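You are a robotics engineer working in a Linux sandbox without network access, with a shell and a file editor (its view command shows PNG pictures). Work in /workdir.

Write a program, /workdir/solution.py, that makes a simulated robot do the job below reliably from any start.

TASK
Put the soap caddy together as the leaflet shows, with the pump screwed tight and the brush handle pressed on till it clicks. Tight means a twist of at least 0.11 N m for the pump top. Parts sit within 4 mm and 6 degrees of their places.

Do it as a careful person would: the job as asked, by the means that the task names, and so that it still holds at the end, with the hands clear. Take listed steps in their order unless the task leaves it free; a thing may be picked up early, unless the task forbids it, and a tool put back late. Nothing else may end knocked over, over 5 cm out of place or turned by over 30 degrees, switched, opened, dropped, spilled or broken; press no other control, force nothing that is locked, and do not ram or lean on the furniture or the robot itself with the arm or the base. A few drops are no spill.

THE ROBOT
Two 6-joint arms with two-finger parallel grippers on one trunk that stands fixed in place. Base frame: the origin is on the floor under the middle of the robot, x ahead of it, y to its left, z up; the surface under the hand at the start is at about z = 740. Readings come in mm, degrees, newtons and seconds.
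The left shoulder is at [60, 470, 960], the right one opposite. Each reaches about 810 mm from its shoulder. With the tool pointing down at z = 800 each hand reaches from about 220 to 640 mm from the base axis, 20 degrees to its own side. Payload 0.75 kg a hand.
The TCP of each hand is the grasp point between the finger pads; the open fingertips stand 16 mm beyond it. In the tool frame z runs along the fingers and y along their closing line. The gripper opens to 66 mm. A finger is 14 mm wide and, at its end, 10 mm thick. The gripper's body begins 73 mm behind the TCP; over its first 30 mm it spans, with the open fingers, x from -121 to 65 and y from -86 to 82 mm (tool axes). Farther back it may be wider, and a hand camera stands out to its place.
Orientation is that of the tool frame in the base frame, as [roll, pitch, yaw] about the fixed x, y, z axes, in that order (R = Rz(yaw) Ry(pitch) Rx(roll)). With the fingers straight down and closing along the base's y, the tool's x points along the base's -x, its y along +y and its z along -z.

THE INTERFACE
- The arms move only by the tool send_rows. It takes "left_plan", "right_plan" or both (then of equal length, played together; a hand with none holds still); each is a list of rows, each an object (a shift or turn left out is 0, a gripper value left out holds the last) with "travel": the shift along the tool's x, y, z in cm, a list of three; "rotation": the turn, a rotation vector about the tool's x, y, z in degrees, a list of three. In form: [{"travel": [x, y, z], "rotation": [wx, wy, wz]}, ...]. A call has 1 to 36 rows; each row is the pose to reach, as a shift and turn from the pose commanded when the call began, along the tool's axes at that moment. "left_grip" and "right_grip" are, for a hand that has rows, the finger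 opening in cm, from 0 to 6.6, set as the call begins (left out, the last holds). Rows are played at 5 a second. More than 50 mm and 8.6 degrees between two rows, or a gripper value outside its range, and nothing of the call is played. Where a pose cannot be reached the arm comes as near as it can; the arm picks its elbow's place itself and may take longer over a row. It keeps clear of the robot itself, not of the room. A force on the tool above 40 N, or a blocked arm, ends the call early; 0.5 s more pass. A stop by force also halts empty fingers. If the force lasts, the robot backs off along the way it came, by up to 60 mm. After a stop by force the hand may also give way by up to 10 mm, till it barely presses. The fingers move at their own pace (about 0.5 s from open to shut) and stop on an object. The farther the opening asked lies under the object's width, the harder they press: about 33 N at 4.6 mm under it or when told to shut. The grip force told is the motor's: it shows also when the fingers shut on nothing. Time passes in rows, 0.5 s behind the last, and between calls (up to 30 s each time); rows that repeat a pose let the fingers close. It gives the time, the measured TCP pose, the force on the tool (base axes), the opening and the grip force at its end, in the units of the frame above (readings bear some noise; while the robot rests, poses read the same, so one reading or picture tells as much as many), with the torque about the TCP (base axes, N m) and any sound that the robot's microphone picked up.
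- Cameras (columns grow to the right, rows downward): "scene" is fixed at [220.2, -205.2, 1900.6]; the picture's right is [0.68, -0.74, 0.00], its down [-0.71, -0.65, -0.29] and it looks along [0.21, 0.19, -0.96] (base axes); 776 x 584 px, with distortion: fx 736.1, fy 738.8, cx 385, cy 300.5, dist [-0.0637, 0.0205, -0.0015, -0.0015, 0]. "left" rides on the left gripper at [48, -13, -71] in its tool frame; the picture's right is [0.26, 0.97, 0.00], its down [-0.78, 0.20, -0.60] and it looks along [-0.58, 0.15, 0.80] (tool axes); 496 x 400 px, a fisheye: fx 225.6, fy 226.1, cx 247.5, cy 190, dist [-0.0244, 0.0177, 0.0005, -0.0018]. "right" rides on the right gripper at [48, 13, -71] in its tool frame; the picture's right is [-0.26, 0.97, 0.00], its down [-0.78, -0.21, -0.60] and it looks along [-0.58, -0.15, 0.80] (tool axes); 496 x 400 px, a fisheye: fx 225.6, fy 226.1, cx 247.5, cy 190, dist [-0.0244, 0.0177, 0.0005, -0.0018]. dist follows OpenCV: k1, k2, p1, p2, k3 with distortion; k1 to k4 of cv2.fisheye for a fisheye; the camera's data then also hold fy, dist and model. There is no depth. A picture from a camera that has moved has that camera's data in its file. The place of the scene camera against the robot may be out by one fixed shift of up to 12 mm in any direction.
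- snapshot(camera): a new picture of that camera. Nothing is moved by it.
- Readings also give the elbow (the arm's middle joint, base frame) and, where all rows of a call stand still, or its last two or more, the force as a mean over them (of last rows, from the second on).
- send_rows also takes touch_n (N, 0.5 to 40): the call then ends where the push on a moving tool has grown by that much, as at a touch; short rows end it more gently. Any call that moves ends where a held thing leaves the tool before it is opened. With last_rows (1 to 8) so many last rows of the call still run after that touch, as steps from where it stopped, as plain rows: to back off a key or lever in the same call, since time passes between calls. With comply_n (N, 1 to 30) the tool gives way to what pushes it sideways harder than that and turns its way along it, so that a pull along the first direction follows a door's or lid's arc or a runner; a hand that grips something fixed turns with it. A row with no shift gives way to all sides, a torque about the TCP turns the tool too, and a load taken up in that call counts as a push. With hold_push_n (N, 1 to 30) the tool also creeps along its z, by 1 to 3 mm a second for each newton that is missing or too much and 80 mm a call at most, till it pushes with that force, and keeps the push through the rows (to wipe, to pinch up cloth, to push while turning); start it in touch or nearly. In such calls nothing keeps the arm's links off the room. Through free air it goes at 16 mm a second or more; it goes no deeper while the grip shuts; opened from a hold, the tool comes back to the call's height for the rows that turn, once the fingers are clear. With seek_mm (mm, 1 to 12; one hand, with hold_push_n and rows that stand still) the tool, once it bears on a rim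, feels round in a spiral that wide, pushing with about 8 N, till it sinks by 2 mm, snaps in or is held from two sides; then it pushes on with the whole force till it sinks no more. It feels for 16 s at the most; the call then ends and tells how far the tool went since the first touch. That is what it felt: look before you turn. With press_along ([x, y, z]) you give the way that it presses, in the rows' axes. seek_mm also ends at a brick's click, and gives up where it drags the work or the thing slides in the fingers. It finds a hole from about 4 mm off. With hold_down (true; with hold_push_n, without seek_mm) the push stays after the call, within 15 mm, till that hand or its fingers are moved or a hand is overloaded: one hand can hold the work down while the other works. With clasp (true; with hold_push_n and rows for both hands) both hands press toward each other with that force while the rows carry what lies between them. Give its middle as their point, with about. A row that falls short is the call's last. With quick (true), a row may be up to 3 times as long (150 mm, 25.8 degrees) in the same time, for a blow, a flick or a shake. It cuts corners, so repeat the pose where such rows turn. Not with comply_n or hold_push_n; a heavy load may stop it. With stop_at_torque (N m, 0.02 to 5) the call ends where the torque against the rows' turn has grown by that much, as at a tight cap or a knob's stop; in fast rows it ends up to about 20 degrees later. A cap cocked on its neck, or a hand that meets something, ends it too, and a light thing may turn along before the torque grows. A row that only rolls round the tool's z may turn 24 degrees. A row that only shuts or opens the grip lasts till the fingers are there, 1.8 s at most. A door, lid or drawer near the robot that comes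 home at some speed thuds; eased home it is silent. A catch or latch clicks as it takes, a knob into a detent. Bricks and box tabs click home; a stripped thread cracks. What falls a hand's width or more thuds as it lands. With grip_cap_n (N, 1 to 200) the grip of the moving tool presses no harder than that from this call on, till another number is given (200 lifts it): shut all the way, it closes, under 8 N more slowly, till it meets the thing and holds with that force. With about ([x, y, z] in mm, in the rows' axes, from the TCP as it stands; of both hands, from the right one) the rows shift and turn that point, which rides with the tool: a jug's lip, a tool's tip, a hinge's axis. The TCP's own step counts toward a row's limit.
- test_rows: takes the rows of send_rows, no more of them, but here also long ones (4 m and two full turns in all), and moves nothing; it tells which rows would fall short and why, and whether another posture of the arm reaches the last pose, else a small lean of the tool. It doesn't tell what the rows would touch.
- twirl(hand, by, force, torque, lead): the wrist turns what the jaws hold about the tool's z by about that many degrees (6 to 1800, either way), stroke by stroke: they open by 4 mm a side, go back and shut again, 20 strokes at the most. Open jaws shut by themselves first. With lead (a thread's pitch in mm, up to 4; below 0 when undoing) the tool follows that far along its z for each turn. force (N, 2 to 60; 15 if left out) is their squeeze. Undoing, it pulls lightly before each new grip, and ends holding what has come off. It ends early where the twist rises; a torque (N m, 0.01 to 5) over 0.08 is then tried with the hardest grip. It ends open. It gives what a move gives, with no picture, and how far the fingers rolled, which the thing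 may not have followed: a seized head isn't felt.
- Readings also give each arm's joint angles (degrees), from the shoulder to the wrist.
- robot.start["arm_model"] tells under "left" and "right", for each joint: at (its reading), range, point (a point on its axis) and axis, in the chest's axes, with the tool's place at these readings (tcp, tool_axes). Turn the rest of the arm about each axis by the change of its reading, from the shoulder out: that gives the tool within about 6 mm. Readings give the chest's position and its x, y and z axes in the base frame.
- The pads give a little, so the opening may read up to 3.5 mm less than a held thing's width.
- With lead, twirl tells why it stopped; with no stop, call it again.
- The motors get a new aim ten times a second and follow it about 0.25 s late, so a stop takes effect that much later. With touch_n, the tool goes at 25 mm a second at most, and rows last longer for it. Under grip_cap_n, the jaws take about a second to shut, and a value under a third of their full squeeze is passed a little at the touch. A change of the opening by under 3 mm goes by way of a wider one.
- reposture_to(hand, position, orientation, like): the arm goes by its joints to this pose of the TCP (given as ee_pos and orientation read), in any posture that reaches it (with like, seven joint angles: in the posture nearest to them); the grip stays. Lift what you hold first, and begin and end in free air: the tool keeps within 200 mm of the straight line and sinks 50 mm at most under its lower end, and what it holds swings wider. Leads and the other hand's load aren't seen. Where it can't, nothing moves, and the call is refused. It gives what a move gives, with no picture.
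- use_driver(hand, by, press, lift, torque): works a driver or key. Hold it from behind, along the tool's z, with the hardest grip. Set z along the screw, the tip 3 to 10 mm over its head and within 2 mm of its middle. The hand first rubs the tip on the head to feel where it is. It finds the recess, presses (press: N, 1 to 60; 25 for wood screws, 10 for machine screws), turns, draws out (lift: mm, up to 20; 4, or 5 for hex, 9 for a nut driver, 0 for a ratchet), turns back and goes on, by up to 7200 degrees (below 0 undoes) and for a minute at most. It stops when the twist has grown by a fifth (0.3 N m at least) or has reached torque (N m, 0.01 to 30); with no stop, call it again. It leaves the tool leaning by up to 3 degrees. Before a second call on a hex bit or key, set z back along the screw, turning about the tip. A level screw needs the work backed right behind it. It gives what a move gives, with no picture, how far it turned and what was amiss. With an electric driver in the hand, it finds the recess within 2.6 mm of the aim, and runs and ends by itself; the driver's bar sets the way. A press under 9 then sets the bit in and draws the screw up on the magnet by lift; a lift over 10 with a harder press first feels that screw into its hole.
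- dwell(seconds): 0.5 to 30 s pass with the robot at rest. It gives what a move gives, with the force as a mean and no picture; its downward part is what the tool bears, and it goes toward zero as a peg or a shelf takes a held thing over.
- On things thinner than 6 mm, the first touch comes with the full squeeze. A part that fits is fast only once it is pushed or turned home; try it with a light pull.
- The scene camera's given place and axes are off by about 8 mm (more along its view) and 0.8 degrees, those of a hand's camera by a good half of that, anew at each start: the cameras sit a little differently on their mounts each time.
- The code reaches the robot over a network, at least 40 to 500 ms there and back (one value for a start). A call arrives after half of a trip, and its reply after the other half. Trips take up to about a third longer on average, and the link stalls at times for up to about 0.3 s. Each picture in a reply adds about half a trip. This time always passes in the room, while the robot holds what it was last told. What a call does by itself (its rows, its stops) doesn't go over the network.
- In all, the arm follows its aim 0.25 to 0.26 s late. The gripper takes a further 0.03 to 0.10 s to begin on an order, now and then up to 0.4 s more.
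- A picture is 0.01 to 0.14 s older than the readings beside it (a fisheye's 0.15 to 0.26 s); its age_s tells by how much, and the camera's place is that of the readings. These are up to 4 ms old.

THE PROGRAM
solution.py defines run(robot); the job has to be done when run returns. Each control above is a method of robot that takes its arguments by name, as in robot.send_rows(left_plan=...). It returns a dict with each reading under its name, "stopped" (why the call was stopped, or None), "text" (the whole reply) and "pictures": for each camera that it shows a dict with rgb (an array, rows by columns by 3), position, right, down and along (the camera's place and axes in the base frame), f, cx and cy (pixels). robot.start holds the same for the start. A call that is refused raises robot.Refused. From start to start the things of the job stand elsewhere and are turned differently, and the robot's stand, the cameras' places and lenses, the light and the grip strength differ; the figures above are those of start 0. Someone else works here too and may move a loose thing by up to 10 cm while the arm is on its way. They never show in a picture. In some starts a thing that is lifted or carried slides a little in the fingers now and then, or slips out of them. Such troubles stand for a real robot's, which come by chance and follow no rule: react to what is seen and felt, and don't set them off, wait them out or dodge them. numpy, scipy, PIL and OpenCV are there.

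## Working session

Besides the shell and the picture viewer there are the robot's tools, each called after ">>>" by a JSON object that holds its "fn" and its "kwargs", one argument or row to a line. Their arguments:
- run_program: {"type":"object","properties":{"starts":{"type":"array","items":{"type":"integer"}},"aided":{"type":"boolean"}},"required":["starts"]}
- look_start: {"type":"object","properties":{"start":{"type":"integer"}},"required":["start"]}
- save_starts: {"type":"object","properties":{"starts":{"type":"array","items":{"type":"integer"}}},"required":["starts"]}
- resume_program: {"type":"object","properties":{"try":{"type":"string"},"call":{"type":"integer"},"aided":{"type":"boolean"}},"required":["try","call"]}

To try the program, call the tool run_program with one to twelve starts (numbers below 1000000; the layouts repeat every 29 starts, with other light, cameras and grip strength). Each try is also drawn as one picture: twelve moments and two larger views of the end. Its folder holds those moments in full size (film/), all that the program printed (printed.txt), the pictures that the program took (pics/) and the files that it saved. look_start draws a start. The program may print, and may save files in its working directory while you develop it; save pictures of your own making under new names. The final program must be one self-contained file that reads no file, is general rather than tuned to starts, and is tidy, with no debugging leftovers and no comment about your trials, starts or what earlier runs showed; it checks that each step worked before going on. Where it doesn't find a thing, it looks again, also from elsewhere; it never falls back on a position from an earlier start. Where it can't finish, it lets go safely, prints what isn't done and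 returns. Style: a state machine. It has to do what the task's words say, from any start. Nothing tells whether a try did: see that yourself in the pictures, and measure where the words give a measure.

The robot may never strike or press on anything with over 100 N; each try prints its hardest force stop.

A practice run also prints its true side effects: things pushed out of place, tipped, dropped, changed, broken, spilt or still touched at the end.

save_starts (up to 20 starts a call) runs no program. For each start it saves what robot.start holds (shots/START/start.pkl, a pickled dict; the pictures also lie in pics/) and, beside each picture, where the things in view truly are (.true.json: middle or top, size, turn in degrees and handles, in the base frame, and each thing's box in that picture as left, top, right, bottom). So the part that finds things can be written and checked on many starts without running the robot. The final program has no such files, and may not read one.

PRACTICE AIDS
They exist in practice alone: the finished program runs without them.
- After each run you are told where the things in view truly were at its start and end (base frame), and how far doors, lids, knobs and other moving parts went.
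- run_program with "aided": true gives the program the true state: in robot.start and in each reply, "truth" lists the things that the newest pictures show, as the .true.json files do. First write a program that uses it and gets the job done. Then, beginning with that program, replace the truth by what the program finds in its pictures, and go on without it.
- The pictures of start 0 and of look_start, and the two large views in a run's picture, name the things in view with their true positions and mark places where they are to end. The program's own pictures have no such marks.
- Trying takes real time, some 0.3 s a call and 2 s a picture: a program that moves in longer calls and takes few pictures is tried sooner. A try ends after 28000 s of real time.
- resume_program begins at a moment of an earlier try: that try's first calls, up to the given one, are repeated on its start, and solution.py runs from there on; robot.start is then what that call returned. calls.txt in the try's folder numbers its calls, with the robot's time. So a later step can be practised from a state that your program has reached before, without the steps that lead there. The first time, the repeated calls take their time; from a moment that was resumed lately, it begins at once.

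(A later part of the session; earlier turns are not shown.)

```bash
cd /workdir && mkdir -p v && cat > mont.py <<'E'
import pickle,numpy as np,cv2,sys,json
def proj(cam,P):
    R=np.array([cam['right'],cam['down'],cam['along']]);q=(P-cam['position'])@R.T
    x=q[...,0]/q[...,2];y=q[...,1]/q[...,2];k1,k2,p1,p2,k3=cam['dist'];r2=x*x+y*y
    f=1+k1*r2+k2*r2*r2
    return np.stack([cam['f']*(x*f+2*p1*x*y+p2*(r2+2*x*x))+cam['cx'],cam['fy']*(y*f+p1*(r2+2*y*y)+2*p2*x*y)+cam['cy']],-1)
ims=[]
for s in map(int,sys.argv[2:]):
    d=pickle.load(open(f'shots/{s}/start.pkl','rb'));cam=d['pictures']['scene']
    X,Y=np.meshgrid(np.arange(900,150,-1.6),np.arange(560,-480,-1.6),indexing='ij')
    uv=proj(cam,np.stack([X,Y,0*X+745],-1)).astype(np.float32)
    im=cv2.remap(cam['rgb'],uv[...,0],uv[...,1],cv2.INTER_CUBIC)[...,::-1].copy()
    cv2.putText(im,str(s),(5,25),0,0.9,(0,255,255),2)
    ims.append(im)
while len(ims)%3: ims.append(ims[0]*0)
cv2.imwrite(sys.argv[1],np.vstack([np.hstack(ims[i:i+3]) for i in range(0,len(ims),3)]))
E
python3 mont.py v/m0.png 0 1 2 3 4 5 6 7 8; python3 mont.py v/m1.png 9 10 11 12 13 14 15 16 17;python3 mont.py v/m2.png 18 19 20 21 22 23 24 25 26
```

```text
(no output)
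```

View /workdir/v/m0.png

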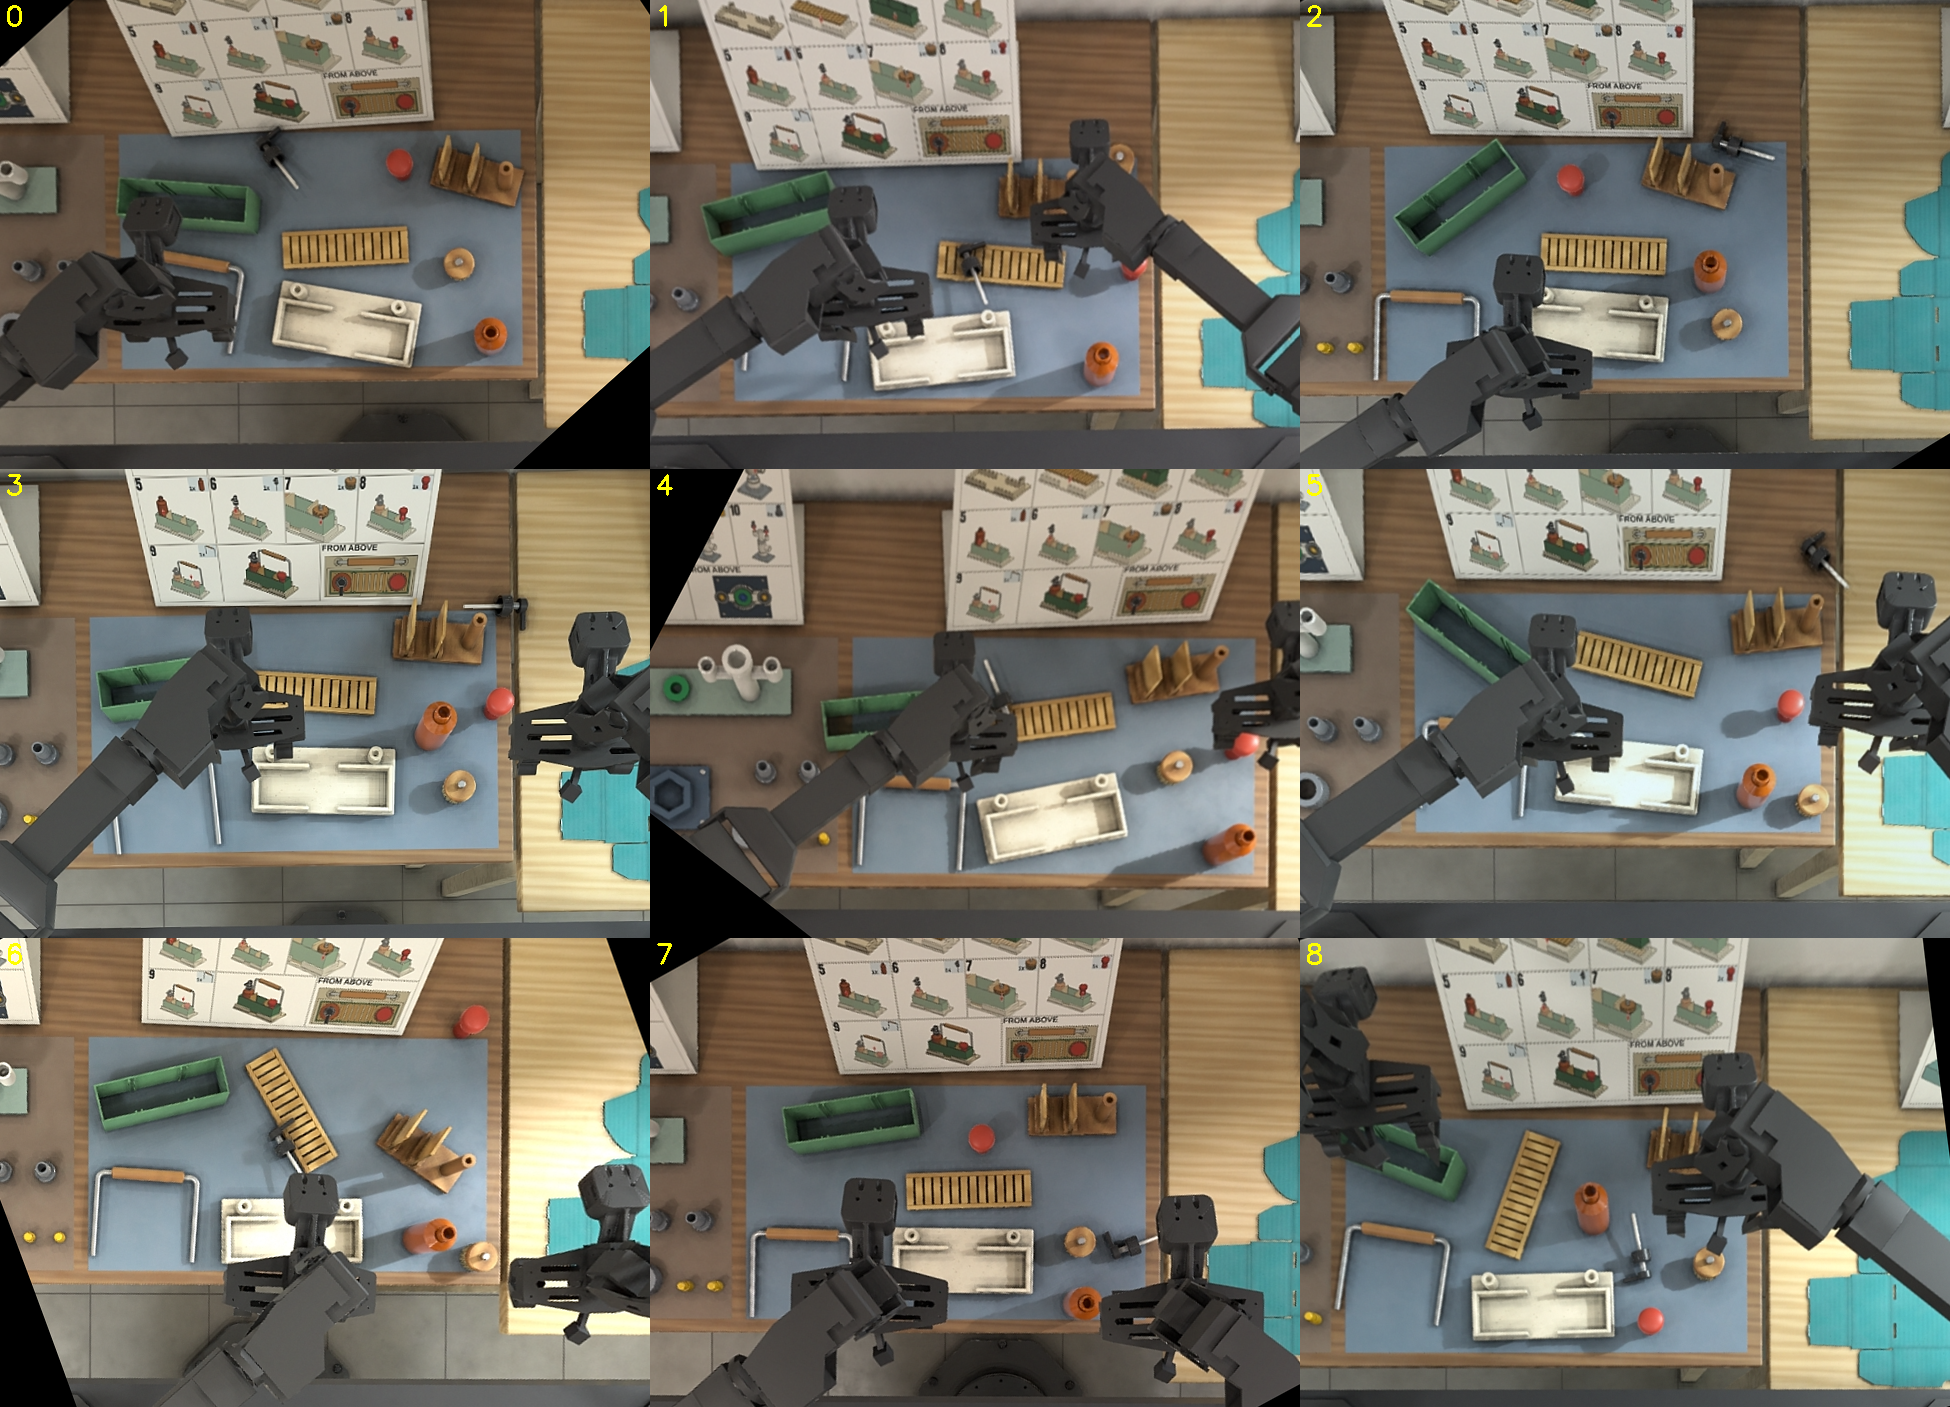

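View /workdir/v/m1.png

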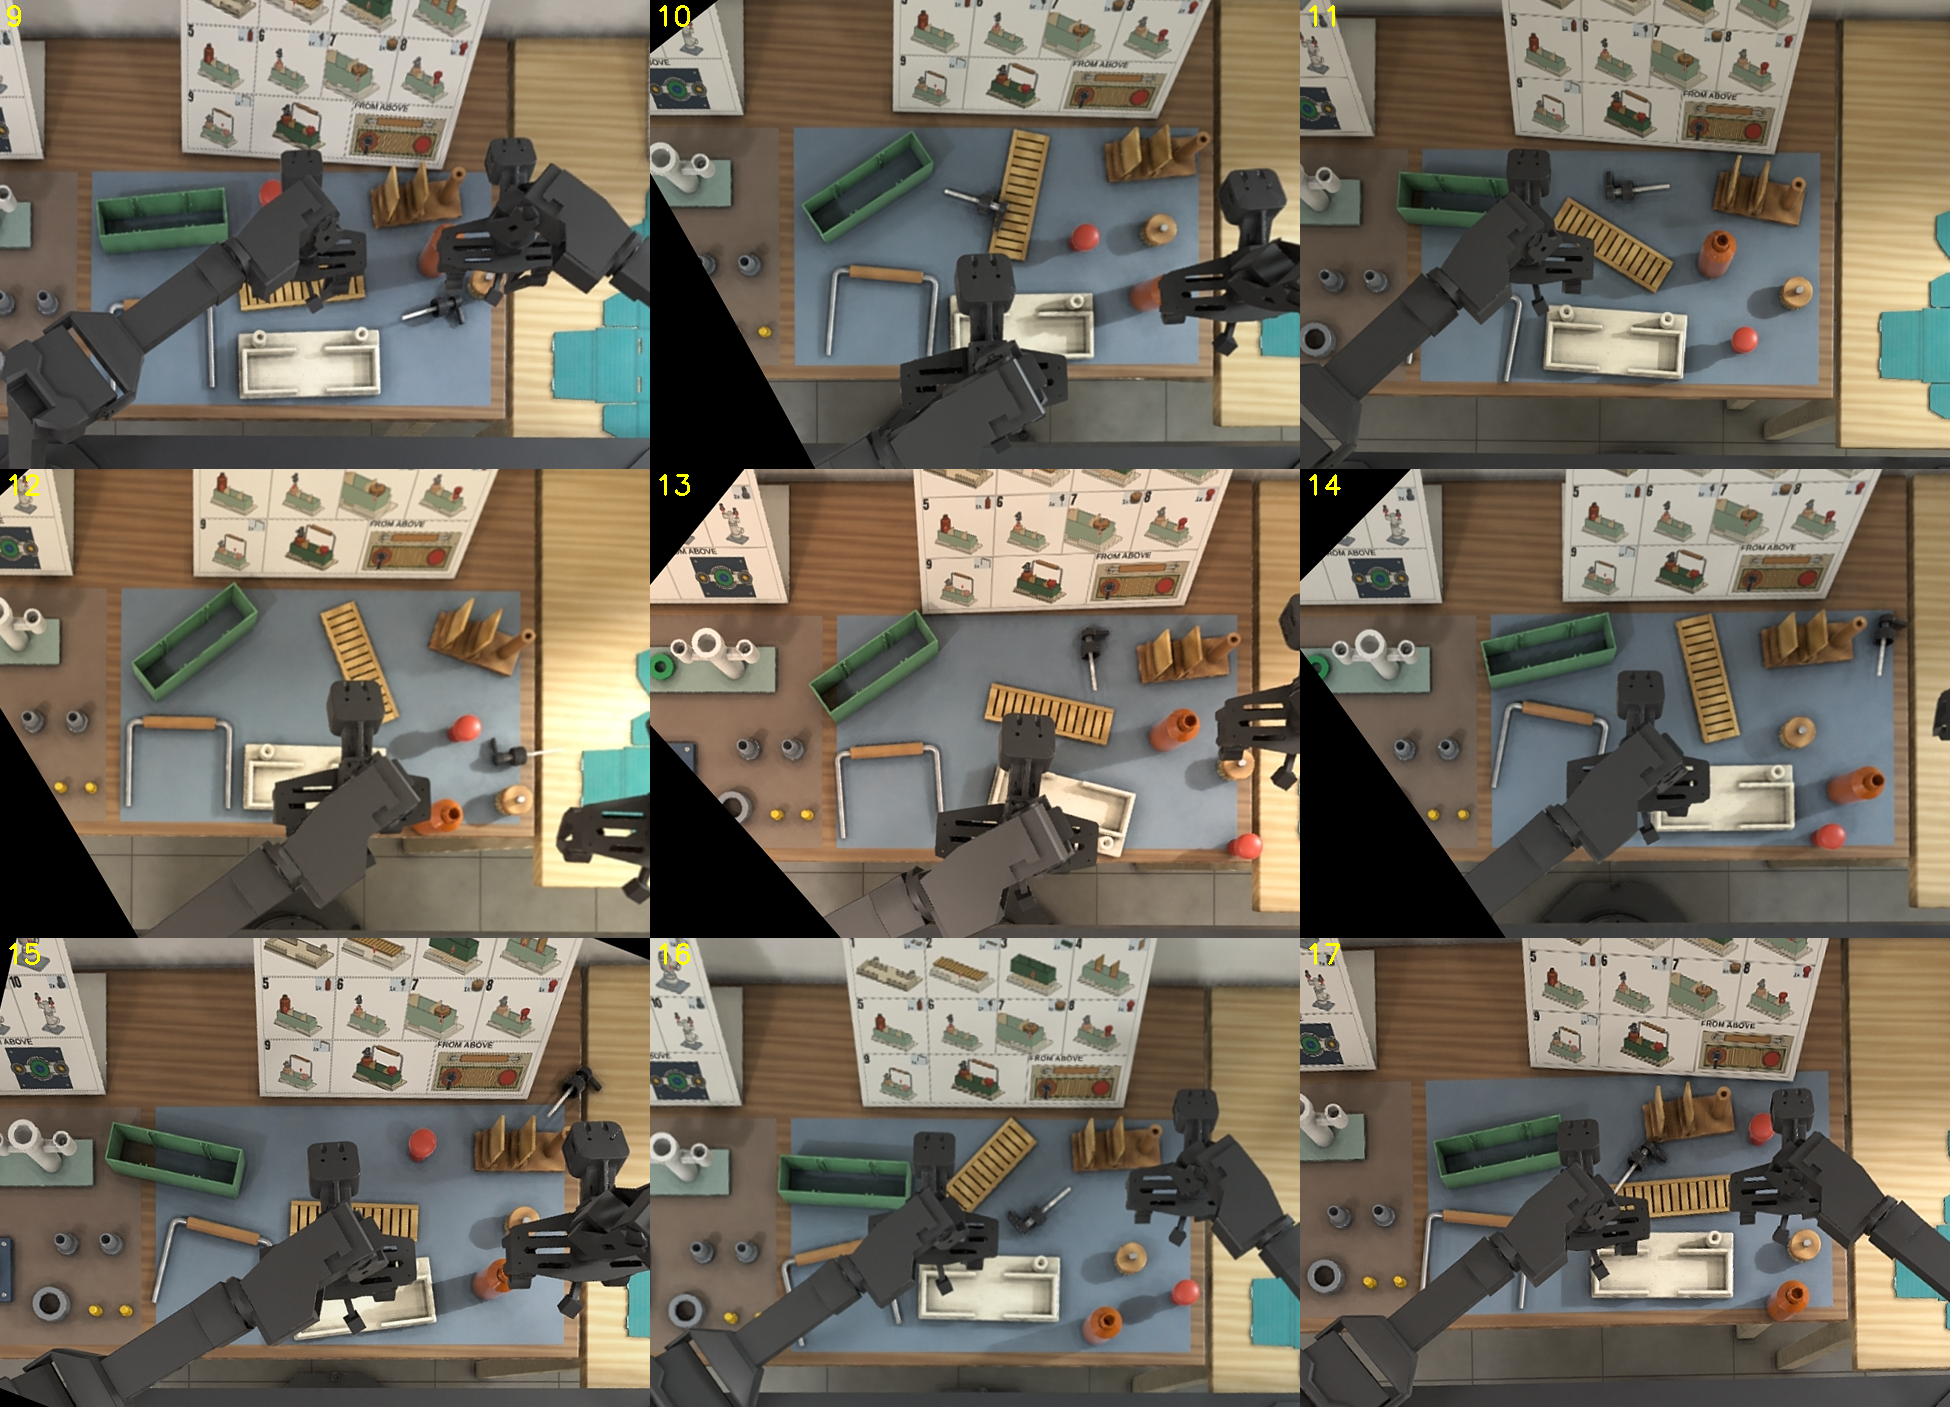

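View /workdir/v/m2.png

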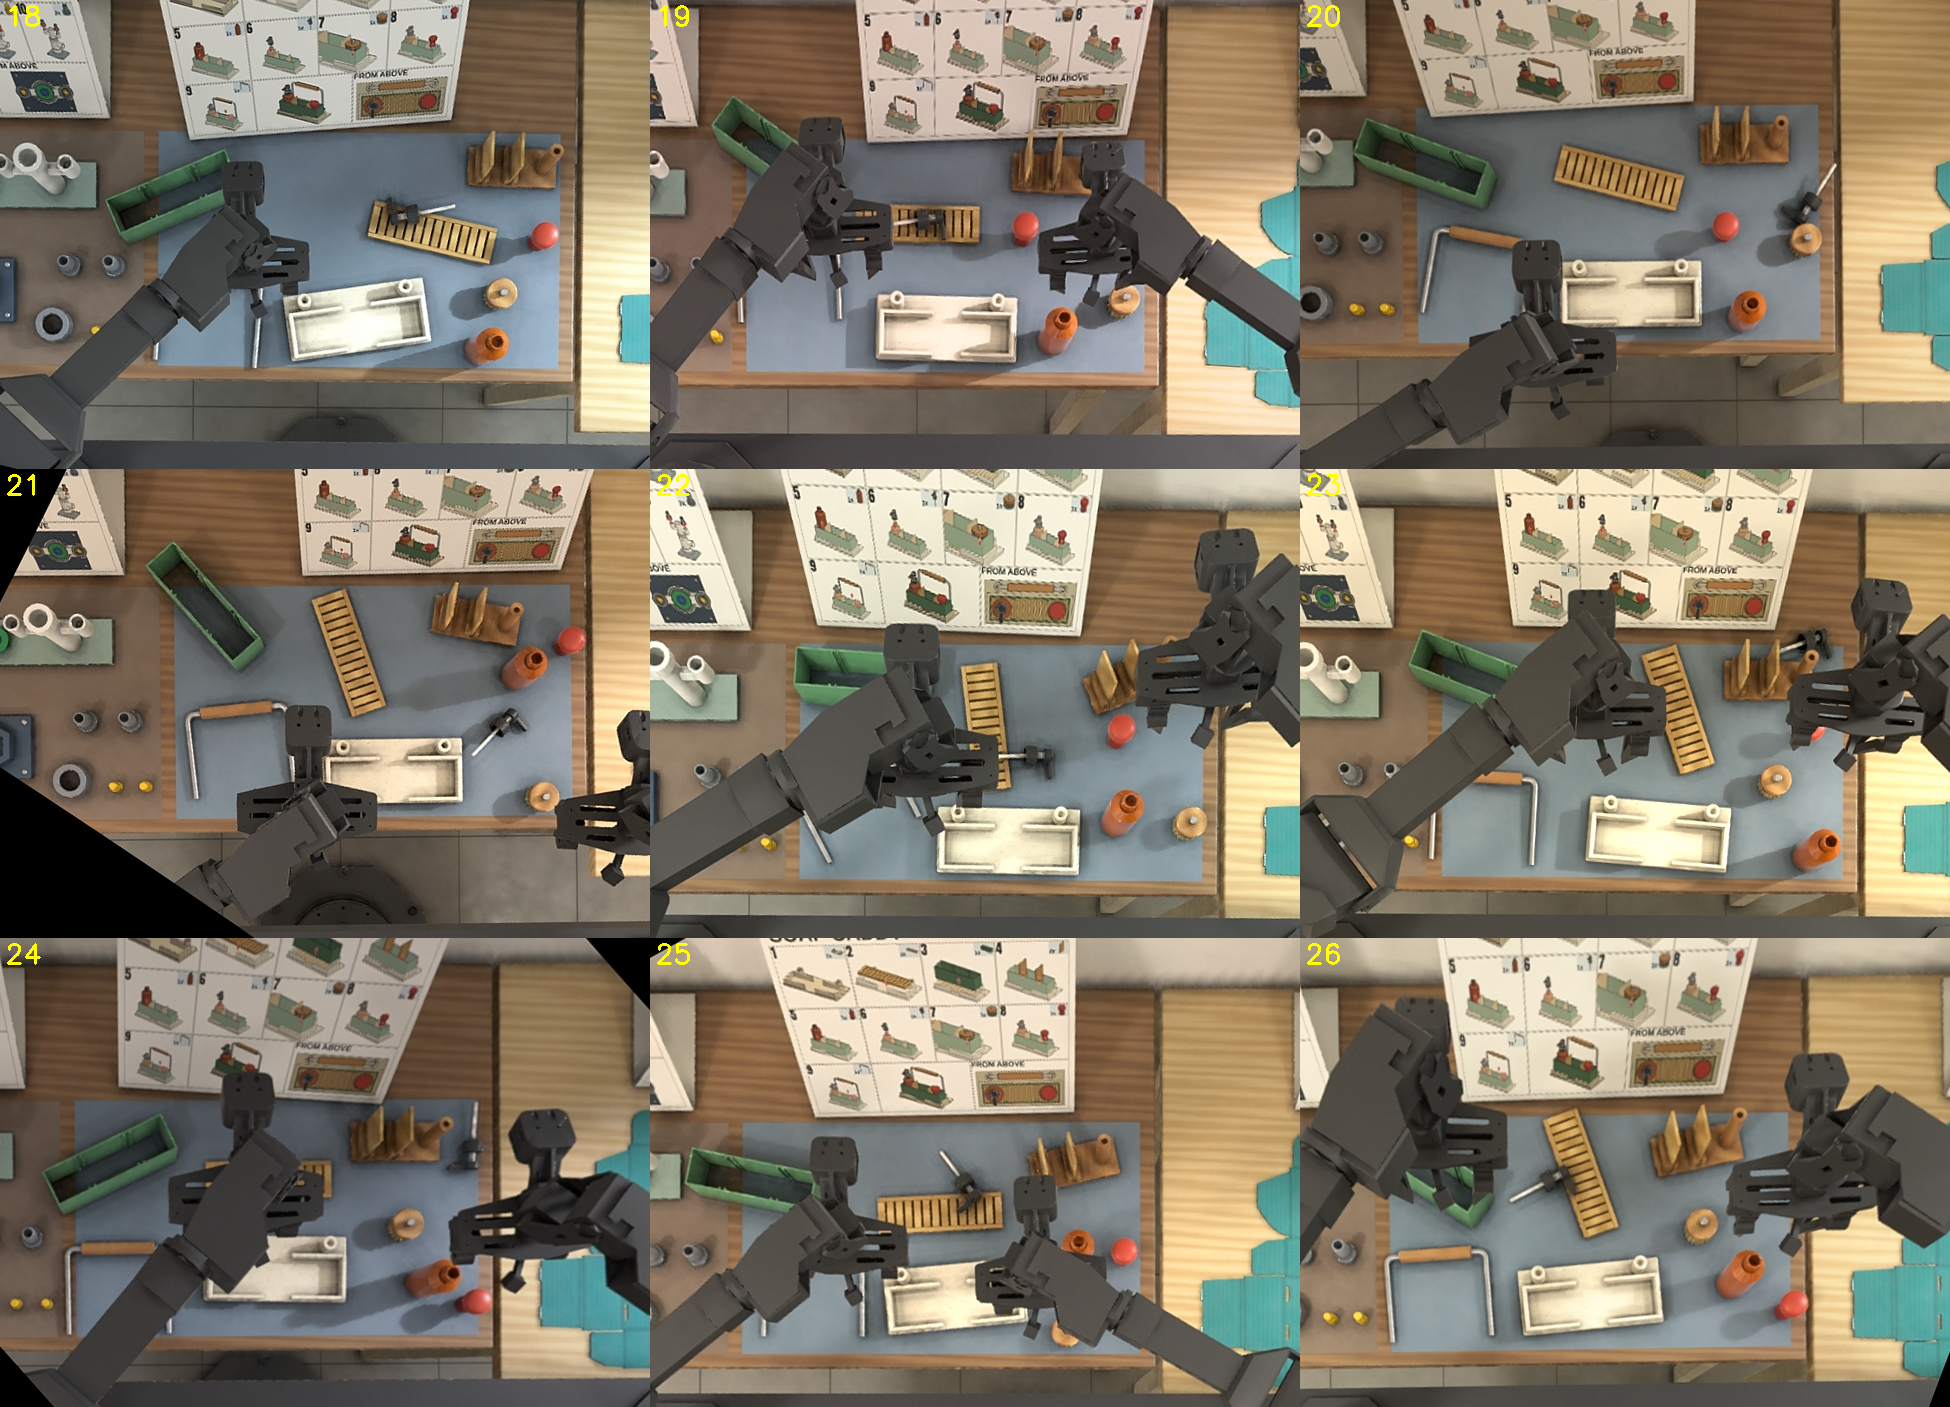

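```bash
cd /workdir && cat > explib.py <<'E'
import numpy as np, pickle, time
from scipy.spatial.transform import Rotation as Rot
def pose(r,h):
    return np.array(r[h+'_ee_pos'],float), Rot.from_euler('xyz',r[h+'_orientation'],degrees=True).as_matrix()
DOWN=np.diag([-1.,1,-1])
def Rz(a): return Rot.from_euler('z',a,degrees=True).as_matrix()
def Ry(a): return Rot.from_euler('y',a,degrees=True).as_matrix()
def Rx(a): return Rot.from_euler('x',a,degrees=True).as_matrix()
class B:
    def __init__(s,robot):
        s.robot=robot; s.r=robot.start; s.log=[]
    def move(s,h,p,R,grip=None,step=30,astep=7,**kw):
        p0,R0=pose(s.r,h)
        d=R0.T@(np.array(p,float)-p0); w=Rot.from_matrix(R0.T@R).as_rotvec(degrees=True)
        n=int(max(1,np.ceil(np.linalg.norm(d)/step),np.ceil(np.linalg.norm(w)/astep)))
        n=min(n,36)
        rows=[{'travel':list(map(float,d*(i+1)/n/10)),'rotation':list(map(float,w*(i+1)/n))} for i in range(n)]
        a={h+'_plan':rows}
        if grip is not None: a[h+'_grip']=grip/10
        t=time.time()
        s.r=s.robot.send_rows(**a,**kw)
        p1,R1=pose(s.r,h)
        print('move',h,np.round(p),'err',np.round(p1-p,1),np.round(Rot.from_matrix(R1@R.T).as_rotvec(degrees=True),1),'F',s.r[h+'_wrist_force'],s.r['stopped'],list(s.r.get('pictures',{})),'t',s.r['time_s'],round(time.time()-t,1))
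        return s.r
    def snap(s,c,tag=''):
        t=time.time()
        r=s.robot.snapshot(camera=c); r['tag']=tag
        s.log.append(dict(snap=r,state={k:v for k,v in s.r.items() if k!='pictures'},tag=tag))
        return r
    def save(s,name='log.pkl'):
        pickle.dump(s.log,open(name,'wb'))
E
cat > exp1.py <<'E'
def run(robot):
    b=B(robot)
    print(robot.start.keys()); print(robot.start.get('truth'))
    import os,sys; print(os.getcwd(), os.listdir('.'), os.cpu_count())
    r=b.move('left',[420,200,1000],DOWN)
    print(r['text']); print(r.keys())
    r=b.snap('left'); print(r['text']); print(r.keys())
    for z,x in ((1010,640),(930,600),(870,570)):
        for y in (220,120,20,-60):
            R=Ry(-25)@DOWN
            b.move('left',[x,y,z],R)
            b.snap('left')
    b.move('left',[300,450,1050],DOWN)
    b.snap('scene')
    b.save()
E
cat explib.py exp1.py > solution.py
```

```text
(no output)
```

>>> {"fn": "run_program", "kwargs": {
  "starts": [0],
  "aided": true
}}

```text
start 0: the program ran to its end; ended at 28 s after 28 calls; force stops 0; side effects: none; picture: runs/004_start0/film.png
truly, at the start (base frame, mm): drip dish middle [365.0, 6.0, 758.0], turned -100.0 degrees; bamboo grid middle [488.0, 7.0, 744.0], turned -88.0 degrees; caddy frame middle [549.0, 246.0, 770.0], turned -95.0 degrees; bamboo partition middle [611.0, -156.0, 785.0], turned -106.0 degrees; bamboo partition middle [599.0, -200.0, 785.0], turned -106.0 degrees; soap bottle middle [339.0, -223.0, 795.0], turned 162.0 degrees; brush head middle [456.0, -175.0, 761.0], turned -98.0 degrees; cloth rail middle [406.0, 262.0, 747.0], turned -100.0 degrees; pump top middle [624.0, 100.0, 759.0], turned -119.0 degrees; brush handle middle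 [609.0, -85.0, 767.0], turned 125.0 degrees; teal mailer right outer wall middle [363.0, -725.0, 741.0], turned to -0.0 degrees (shut 90.0, open 0.0); teal mailer right front ear middle [274.0, -716.0, 741.0], turned to -0.0 degrees (shut 90.0, open 0.0); teal mailer right wall top middle [363.0, -760.0, 741.0], turned to 0.0 degrees (shut 90.0, open 0.0); teal mailer right inner wall middle [363.0, -794.0, 741.0], turned to 0.0 degrees (shut 90.0, open 0.0); teal mailer middle [363.0, -600.0, 741.0], turned -90.0 degrees; teal mailer right back ear middle [452.0, -716.0, 741.0], turned to 0.0 degrees (shut 90.0, open 0.0)
truly, at the end (base frame, mm): drip dish middle [365.0, 6.0, 758.0], turned -100.0 degrees; bamboo grid middle [488.0, 7.0, 744.0], turned -88.0 degrees; caddy frame middle [549.0, 246.0, 770.0], turned -95.0 degrees; bamboo partition middle [611.0, -156.0, 785.0], turned -106.0 degrees; bamboo partition middle [599.0, -200.0, 785.0], turned -106.0 degrees; soap bottle middle [339.0, -223.0, 795.0], turned 162.0 degrees; brush head middle [456.0, -175.0, 761.0], turned -98.0 degrees; cloth rail middle [406.0, 262.0, 747.0], turned -100.0 degrees; pump top middle [624.0, 100.0, 759.0], turned -119.0 degrees; brush handle middle [609.0, -85.0, 767.0], turned 125.0 degrees; check valve middle [350.0, 465.0, 754.0], turned -90.0 degrees; check valve middle [350.0, 417.0, 754.0], turned -90.0 degrees; teal mailer right outer wall middle [363.0, -725.0, 741.0], turned to -0.0 degrees (shut 90.0, open 0.0); teal mailer right front ear middle [274.0, -716.0, 741.0], turned to -0.0 degrees (shut 90.0, open 0.0); teal mailer right wall top middle [363.0, -760.0, 741.0], turned to 0.0 degrees (shut 90.0, open 0.0); compression nut middle [360.0, 535.0, 751.0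], turned -90.0 degrees
truly, parts that move: teal mailer right outer wall turns from 90 (shut) to 0 (open) degrees: -0 at the start, -0 to -0 on the way, -0 at the end; teal mailer right front ear turns from 90 (shut) to 0 (open) degrees: -0 at the start, -0 to -0 on the way, -0 at the end; teal mailer right wall top turns from 90 (shut) to 0 (open) degrees: 0 at the start, 0 to 0 on the way, 0 at the end; teal mailer right inner wall turns from 90 (shut) to 0 (open) degrees: 0 at the start, 0 to 0 on the way, 0 at the end; teal mailer right back ear turns from 90 (shut) to 0 (open) degrees: 0 at the start, 0 to 0 on the way, 0 at the end
rce: [0.8, 0.4, 1.3]
left_moment: [0.05, 0.1, -0.01]
left_gripper_width: 66.1
left_grip_force: 0.1
left_joint angles: [37.2, 18.2, 0.0, 76.5, -0.1, 85.2, 37.4]
left_elbow: [180.9, 376.9, 1227.0]
right_ee_pos: [326.1, -717.3, 1052.3]
right_orientation: [179.1, -1.3, 179.9]
right_wrist_force: [-0.8, 1.1, 0.8]
right_moment: [-0.01, -0.05, 0.01]
right_gripper_width: 65.9
right_grip_force: 0.1
right_joint angles: [-42.8, 1.8, 0.0, 89.4, -0.2, 90.5, -42.7]
right_elbow: [111.4, -516.9, 1255.1]
left joints allow a turn about the tool's z of: [210.0, -130.0]
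chest position: [0.1, 0.2, 960.1]
chest axes: [[1.0, 0.0, 0.0], [0.0, 1.0, 0.0], [0.0, 0.0, 1.0]]
dict_keys(['stopped', 'text', 'time_s', 'left_ee_pos', 'left_orientation', 'left_wrist_force', 'left_moment', 'left_gripper_width', 'left_grip_force', 'left_joint angles', 'left_elbow', 'right_ee_pos', 'right_orientation', 'right_wrist_force', 'right_moment', 'right_gripper_width', 'right_grip_force', 'right_joint angles', 'right_elbow', "left joints allow a turn about the tool's z of", 'chest position', 'chest axes', 'truth', 'pictures'])
taken
dict_keys(['stopped', 'text', 'taken', 'truth', 'pictures', 'tag'])
move left [ 640  220 1010] err [-2.9 -0.5 -2.8] [-0.6  0.8 -0.3] F [-6.3, 3.2, -2.3] None [] t 4.4 1.0
move left [ 640  120 1010] err [-1.4 87.5  0.4] [-0.7  0.3 -0.6] F [-1.8, 1.0, -0.4] None [] t 5.8 0.5
move left [ 640   20 1010] err [ -1.8 186.7  -2.7] [-0.5  0.6 -0.3] F [-1.0, 1.1, 0.2] None [] t 7.3 0.6
move left [ 640  -60 1010] err [ -1.9 263.5 -10.6] [-0.1  1.  -0.2] F [1.5, -0.2, -0.4] None [] t 8.6 0.5
move left [600 220 930] err [ 1.5  1.1 -6.9] [0.5 1.  0.1] F [6.6, -3.5, -0.5] None [] t 10.6 0.7
move left [600 120 930] err [-2.8 -4.4 15.4] [-0.6 -1.3 -0.3] F [-5.1, 4.9, -1.4] None [] t 12.5 0.7
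move left [600  20 930] err [-1.  78.7 10.5] [-0.4 -1.1  0. ] F [-3.2, 2.5, -0.3] None [] t 13.8 0.6
move left [600 -60 930] err [ -0.2 158.4  12.2] [-0.5 -1.4  0.1] F [-2.4, 2.4, 0.5] None [] t 15.2 0.5
move left [570 220 870] err [ -4.3  -3.6 -10.7] [0.4 1.1 0.4] F [4.8, -2.3, -1.0] None [] t 17.4 0.8
move left [570 120 870] err [ 1.1  3.1 11.7] [-0.4 -0.9 -0.8] F [-4.2, 3.6, 0.3] None [] t 19.3 0.9
move left [570  20 870] err [ 1.3 28.9 -2.7] [ 0.1 -0.4 -0.1] F [1.8, -1.5, -0.8] None [] t 21.3 0.8
move left [570 -60 870] err [  0.5 109.7  -7.1] [ 0.5 -0.1 -0.1] F [1.5, -0.8, -0.7] None [] t 22.6 0.5
move left [ 300  450 1050] err [-4.8 -2.4  1.7] [-1.2 -0.9  0.3] F [2.7, 0.4, 0.3] None [] t 27.4 1.9
```

```bash
cd /workdir && ls runs/004_start0 runs/004_start0/pics; head -c 5000 runs/004_start0/printed.txt | cut -c1-1500 | head -8; cat runs/004_start0/calls.txt | cut -c1-200 | head
```

```text
runs/004_start0:
calls.txt
film
film.png
log.pkl
pics
printed.txt
solution.py

runs/004_start0/pics:
000_left.json
000_left.png
000_right.json
000_right.png
000_scene.json
000_scene.png
002_left.json
002_left.png
004_left.json
004_left.png
007_left.json
007_left.png
009_left.json
009_left.png
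011_left.json
011_left.png
013_left.json
013_left.png
016_left.json
016_left.png
018_left.json
018_left.png
020_left.json
020_left.png
022_left.json
022_left.png
025_left.json
025_left.png
027_left.json
027_left.png
029_left.json
029_left.png
032_scene.json
032_scene.png
dict_keys(['stopped', 'text', 'time_s', 'left_ee_pos', 'left_orientation', 'left_wrist_force', 'left_moment', 'left_gripper_width', 'left_grip_force', 'left_joint angles', 'left_elbow', 'right_ee_pos', 'right_orientation', 'right_wrist_force', 'right_moment', 'right_gripper_width', 'right_grip_force', 'right_joint angles', 'right_elbow', 'chest position', 'chest axes', 'truth', 'pictures', 'arm_model'])
[{'name': 'drip dish', 'centre': [365.0, 6.0, 758.0], 'size': [226.0, 104.0, 36.0], 'yaw': -100.0, 'tilt': 0, 'foot_top_z': [740.0, 776.0]}, {'name': 'bamboo grid', 'centre': [488.0, 7.0, 744.0], 'size': [200.0, 58.0, 8.0], 'yaw': -88.0, 'tilt': 0, 'foot_top_z': [740.0, 748.0]}, {'name': 'caddy frame', 'centre': [549.0, 246.0, 770.0], 'size': [200.0, 58.0, 60.0], 'yaw': -95.0, 'tilt': 0, 'foot_top_z': [740.0, 800.0]}, {'name': 'bamboo partition', 'centre': [611.0, -156.0, 785.0], 'size': [5.0, 51.0, 74.0], 'yaw': -106.0, 'tilt': 0, 'foot_top_z': [748.0, 822.0]}, {'name': 'bamboo partition', 'centre': [599.0, -200.0, 785.0], 'size': [5.0, 51.0, 74.0], 'yaw': -106.0, 'tilt': 0, 'foot_top_z': [748.0, 822.0]}, {'name': 'soap bottle', 'centre': [339.0, -223.0, 795.0], 'size': [49.0, 49.0, 110.0], 'yaw': 162.0, 'tilt': 0, 'foot_top_z': [740.0, 850.0]}, {'name': 'brush head', 'centre': [456.0, -175.0, 761.0], 'size': [48.0, 48.0, 42.0], 'yaw': -98.0, 'tilt': 0, 'foot_top_z': [740.0, 782.0]}, {'name': 'cloth rail', 'centre': [406.0, 262.0, 747.0], 'size': [168.0, 18.0, 144.0], 'yaw': -100.0, 'tilt': 88, 'foot_top_z':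 [735.0, 758.0]}, {'name': 'pump top', 'centre': [624.0, 100.0, 759.0], 'size': [30.0, 51.0, 102.0], 'yaw': -119.0, 'tilt': 99, 'foot_top_z': [735.0, 784.0]}, {'name': 'brush handle', 'centre': [609.0, -85.0, 767.0], 'size': [40.0, 40.0, 55.0], 'yaw': 125.0, 'tilt': 0, 'foot_top_z': [740.0, 795.0]}, {'name': 'teal mailer right outer wall', 'centre': [363.0, -725.0, 741.0]
/workdir/runs/004_start0 ['.link', 'solution.py', 'printed.txt', 'pics'] 2
move left [ 420  200 1000] err [-1.5 -1.6  2.8] [ 0.  -0.3  0.2] F [0.8, 0.4, 1.3] None [] t 1.7 0.8
time_s: 1.7
left_ee_pos: [418.5, 198.4, 1002.8]
left_orientation: [180.0, 0.3, -179.8]
left_wrist_force: [0.8, 0.4, 1.3]
1 1.7 s send_rows
2 2.0 s snapshot
3 4.4 s send_rows
4 4.7 s snapshot
5 5.8 s send_rows
6 6.1 s snapshot
7 7.3 s send_rows
8 7.5 s snapshot
9 8.6 s send_rows
10 8.9 s snapshot
```

View /workdir/runs/004_start0/film.png

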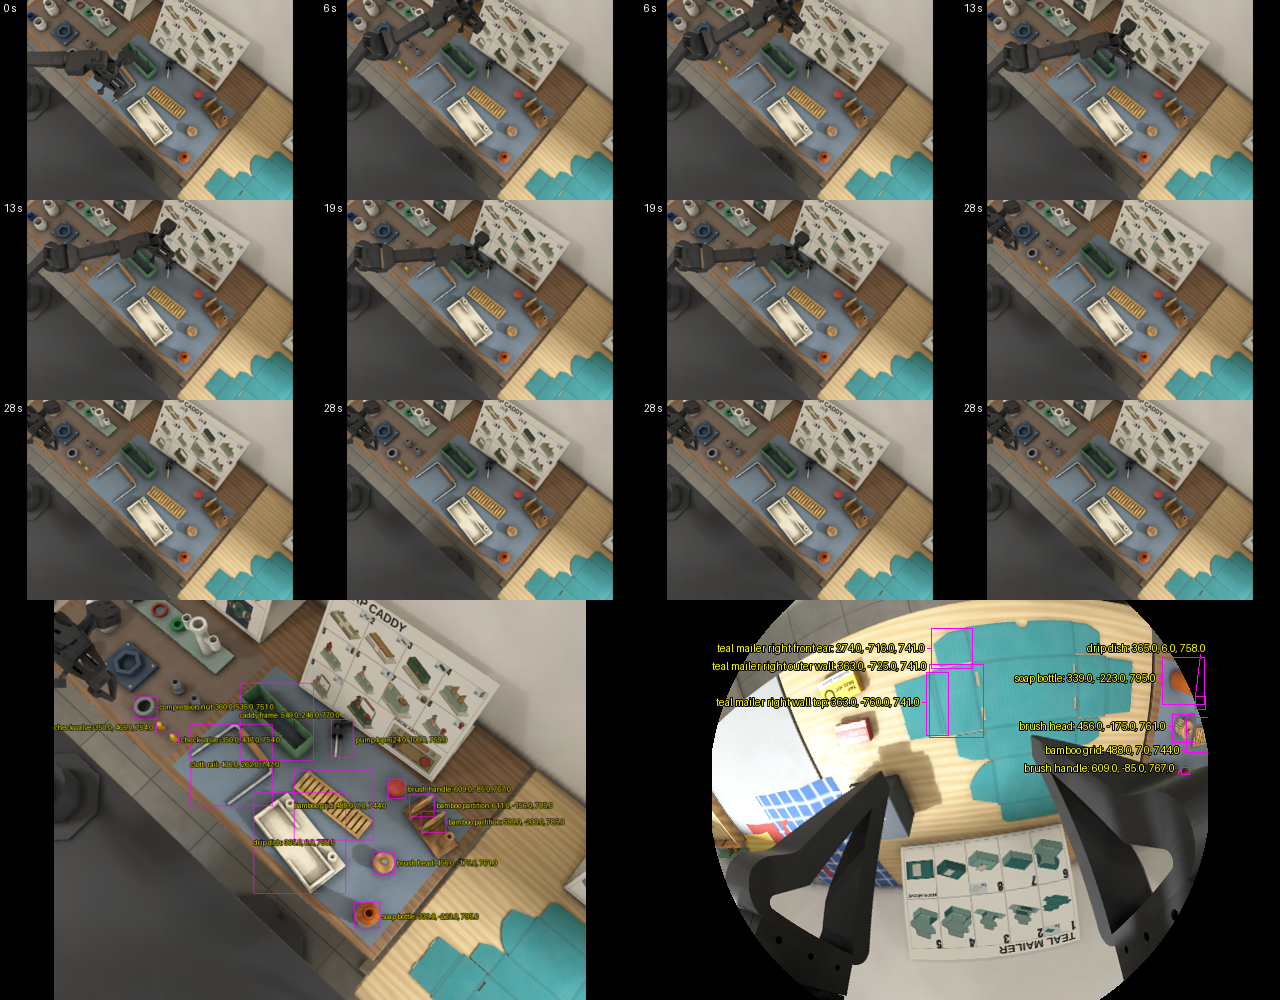

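```bash
cd /workdir && python3 -c "
import cv2,numpy as np
ims=[cv2.resize(cv2.imread(f'runs/004_start0/pics/{n:03d}_left.png')[::-1,::-1],None,fx=2,fy=2,interpolation=cv2.INTER_CUBIC) for n in (7,18,25,27)]
cv2.imwrite('v/a.png',np.vstack([np.hstack(ims[:2]),np.hstack(ims[2:])]))
"
```

```text
(no output)
```

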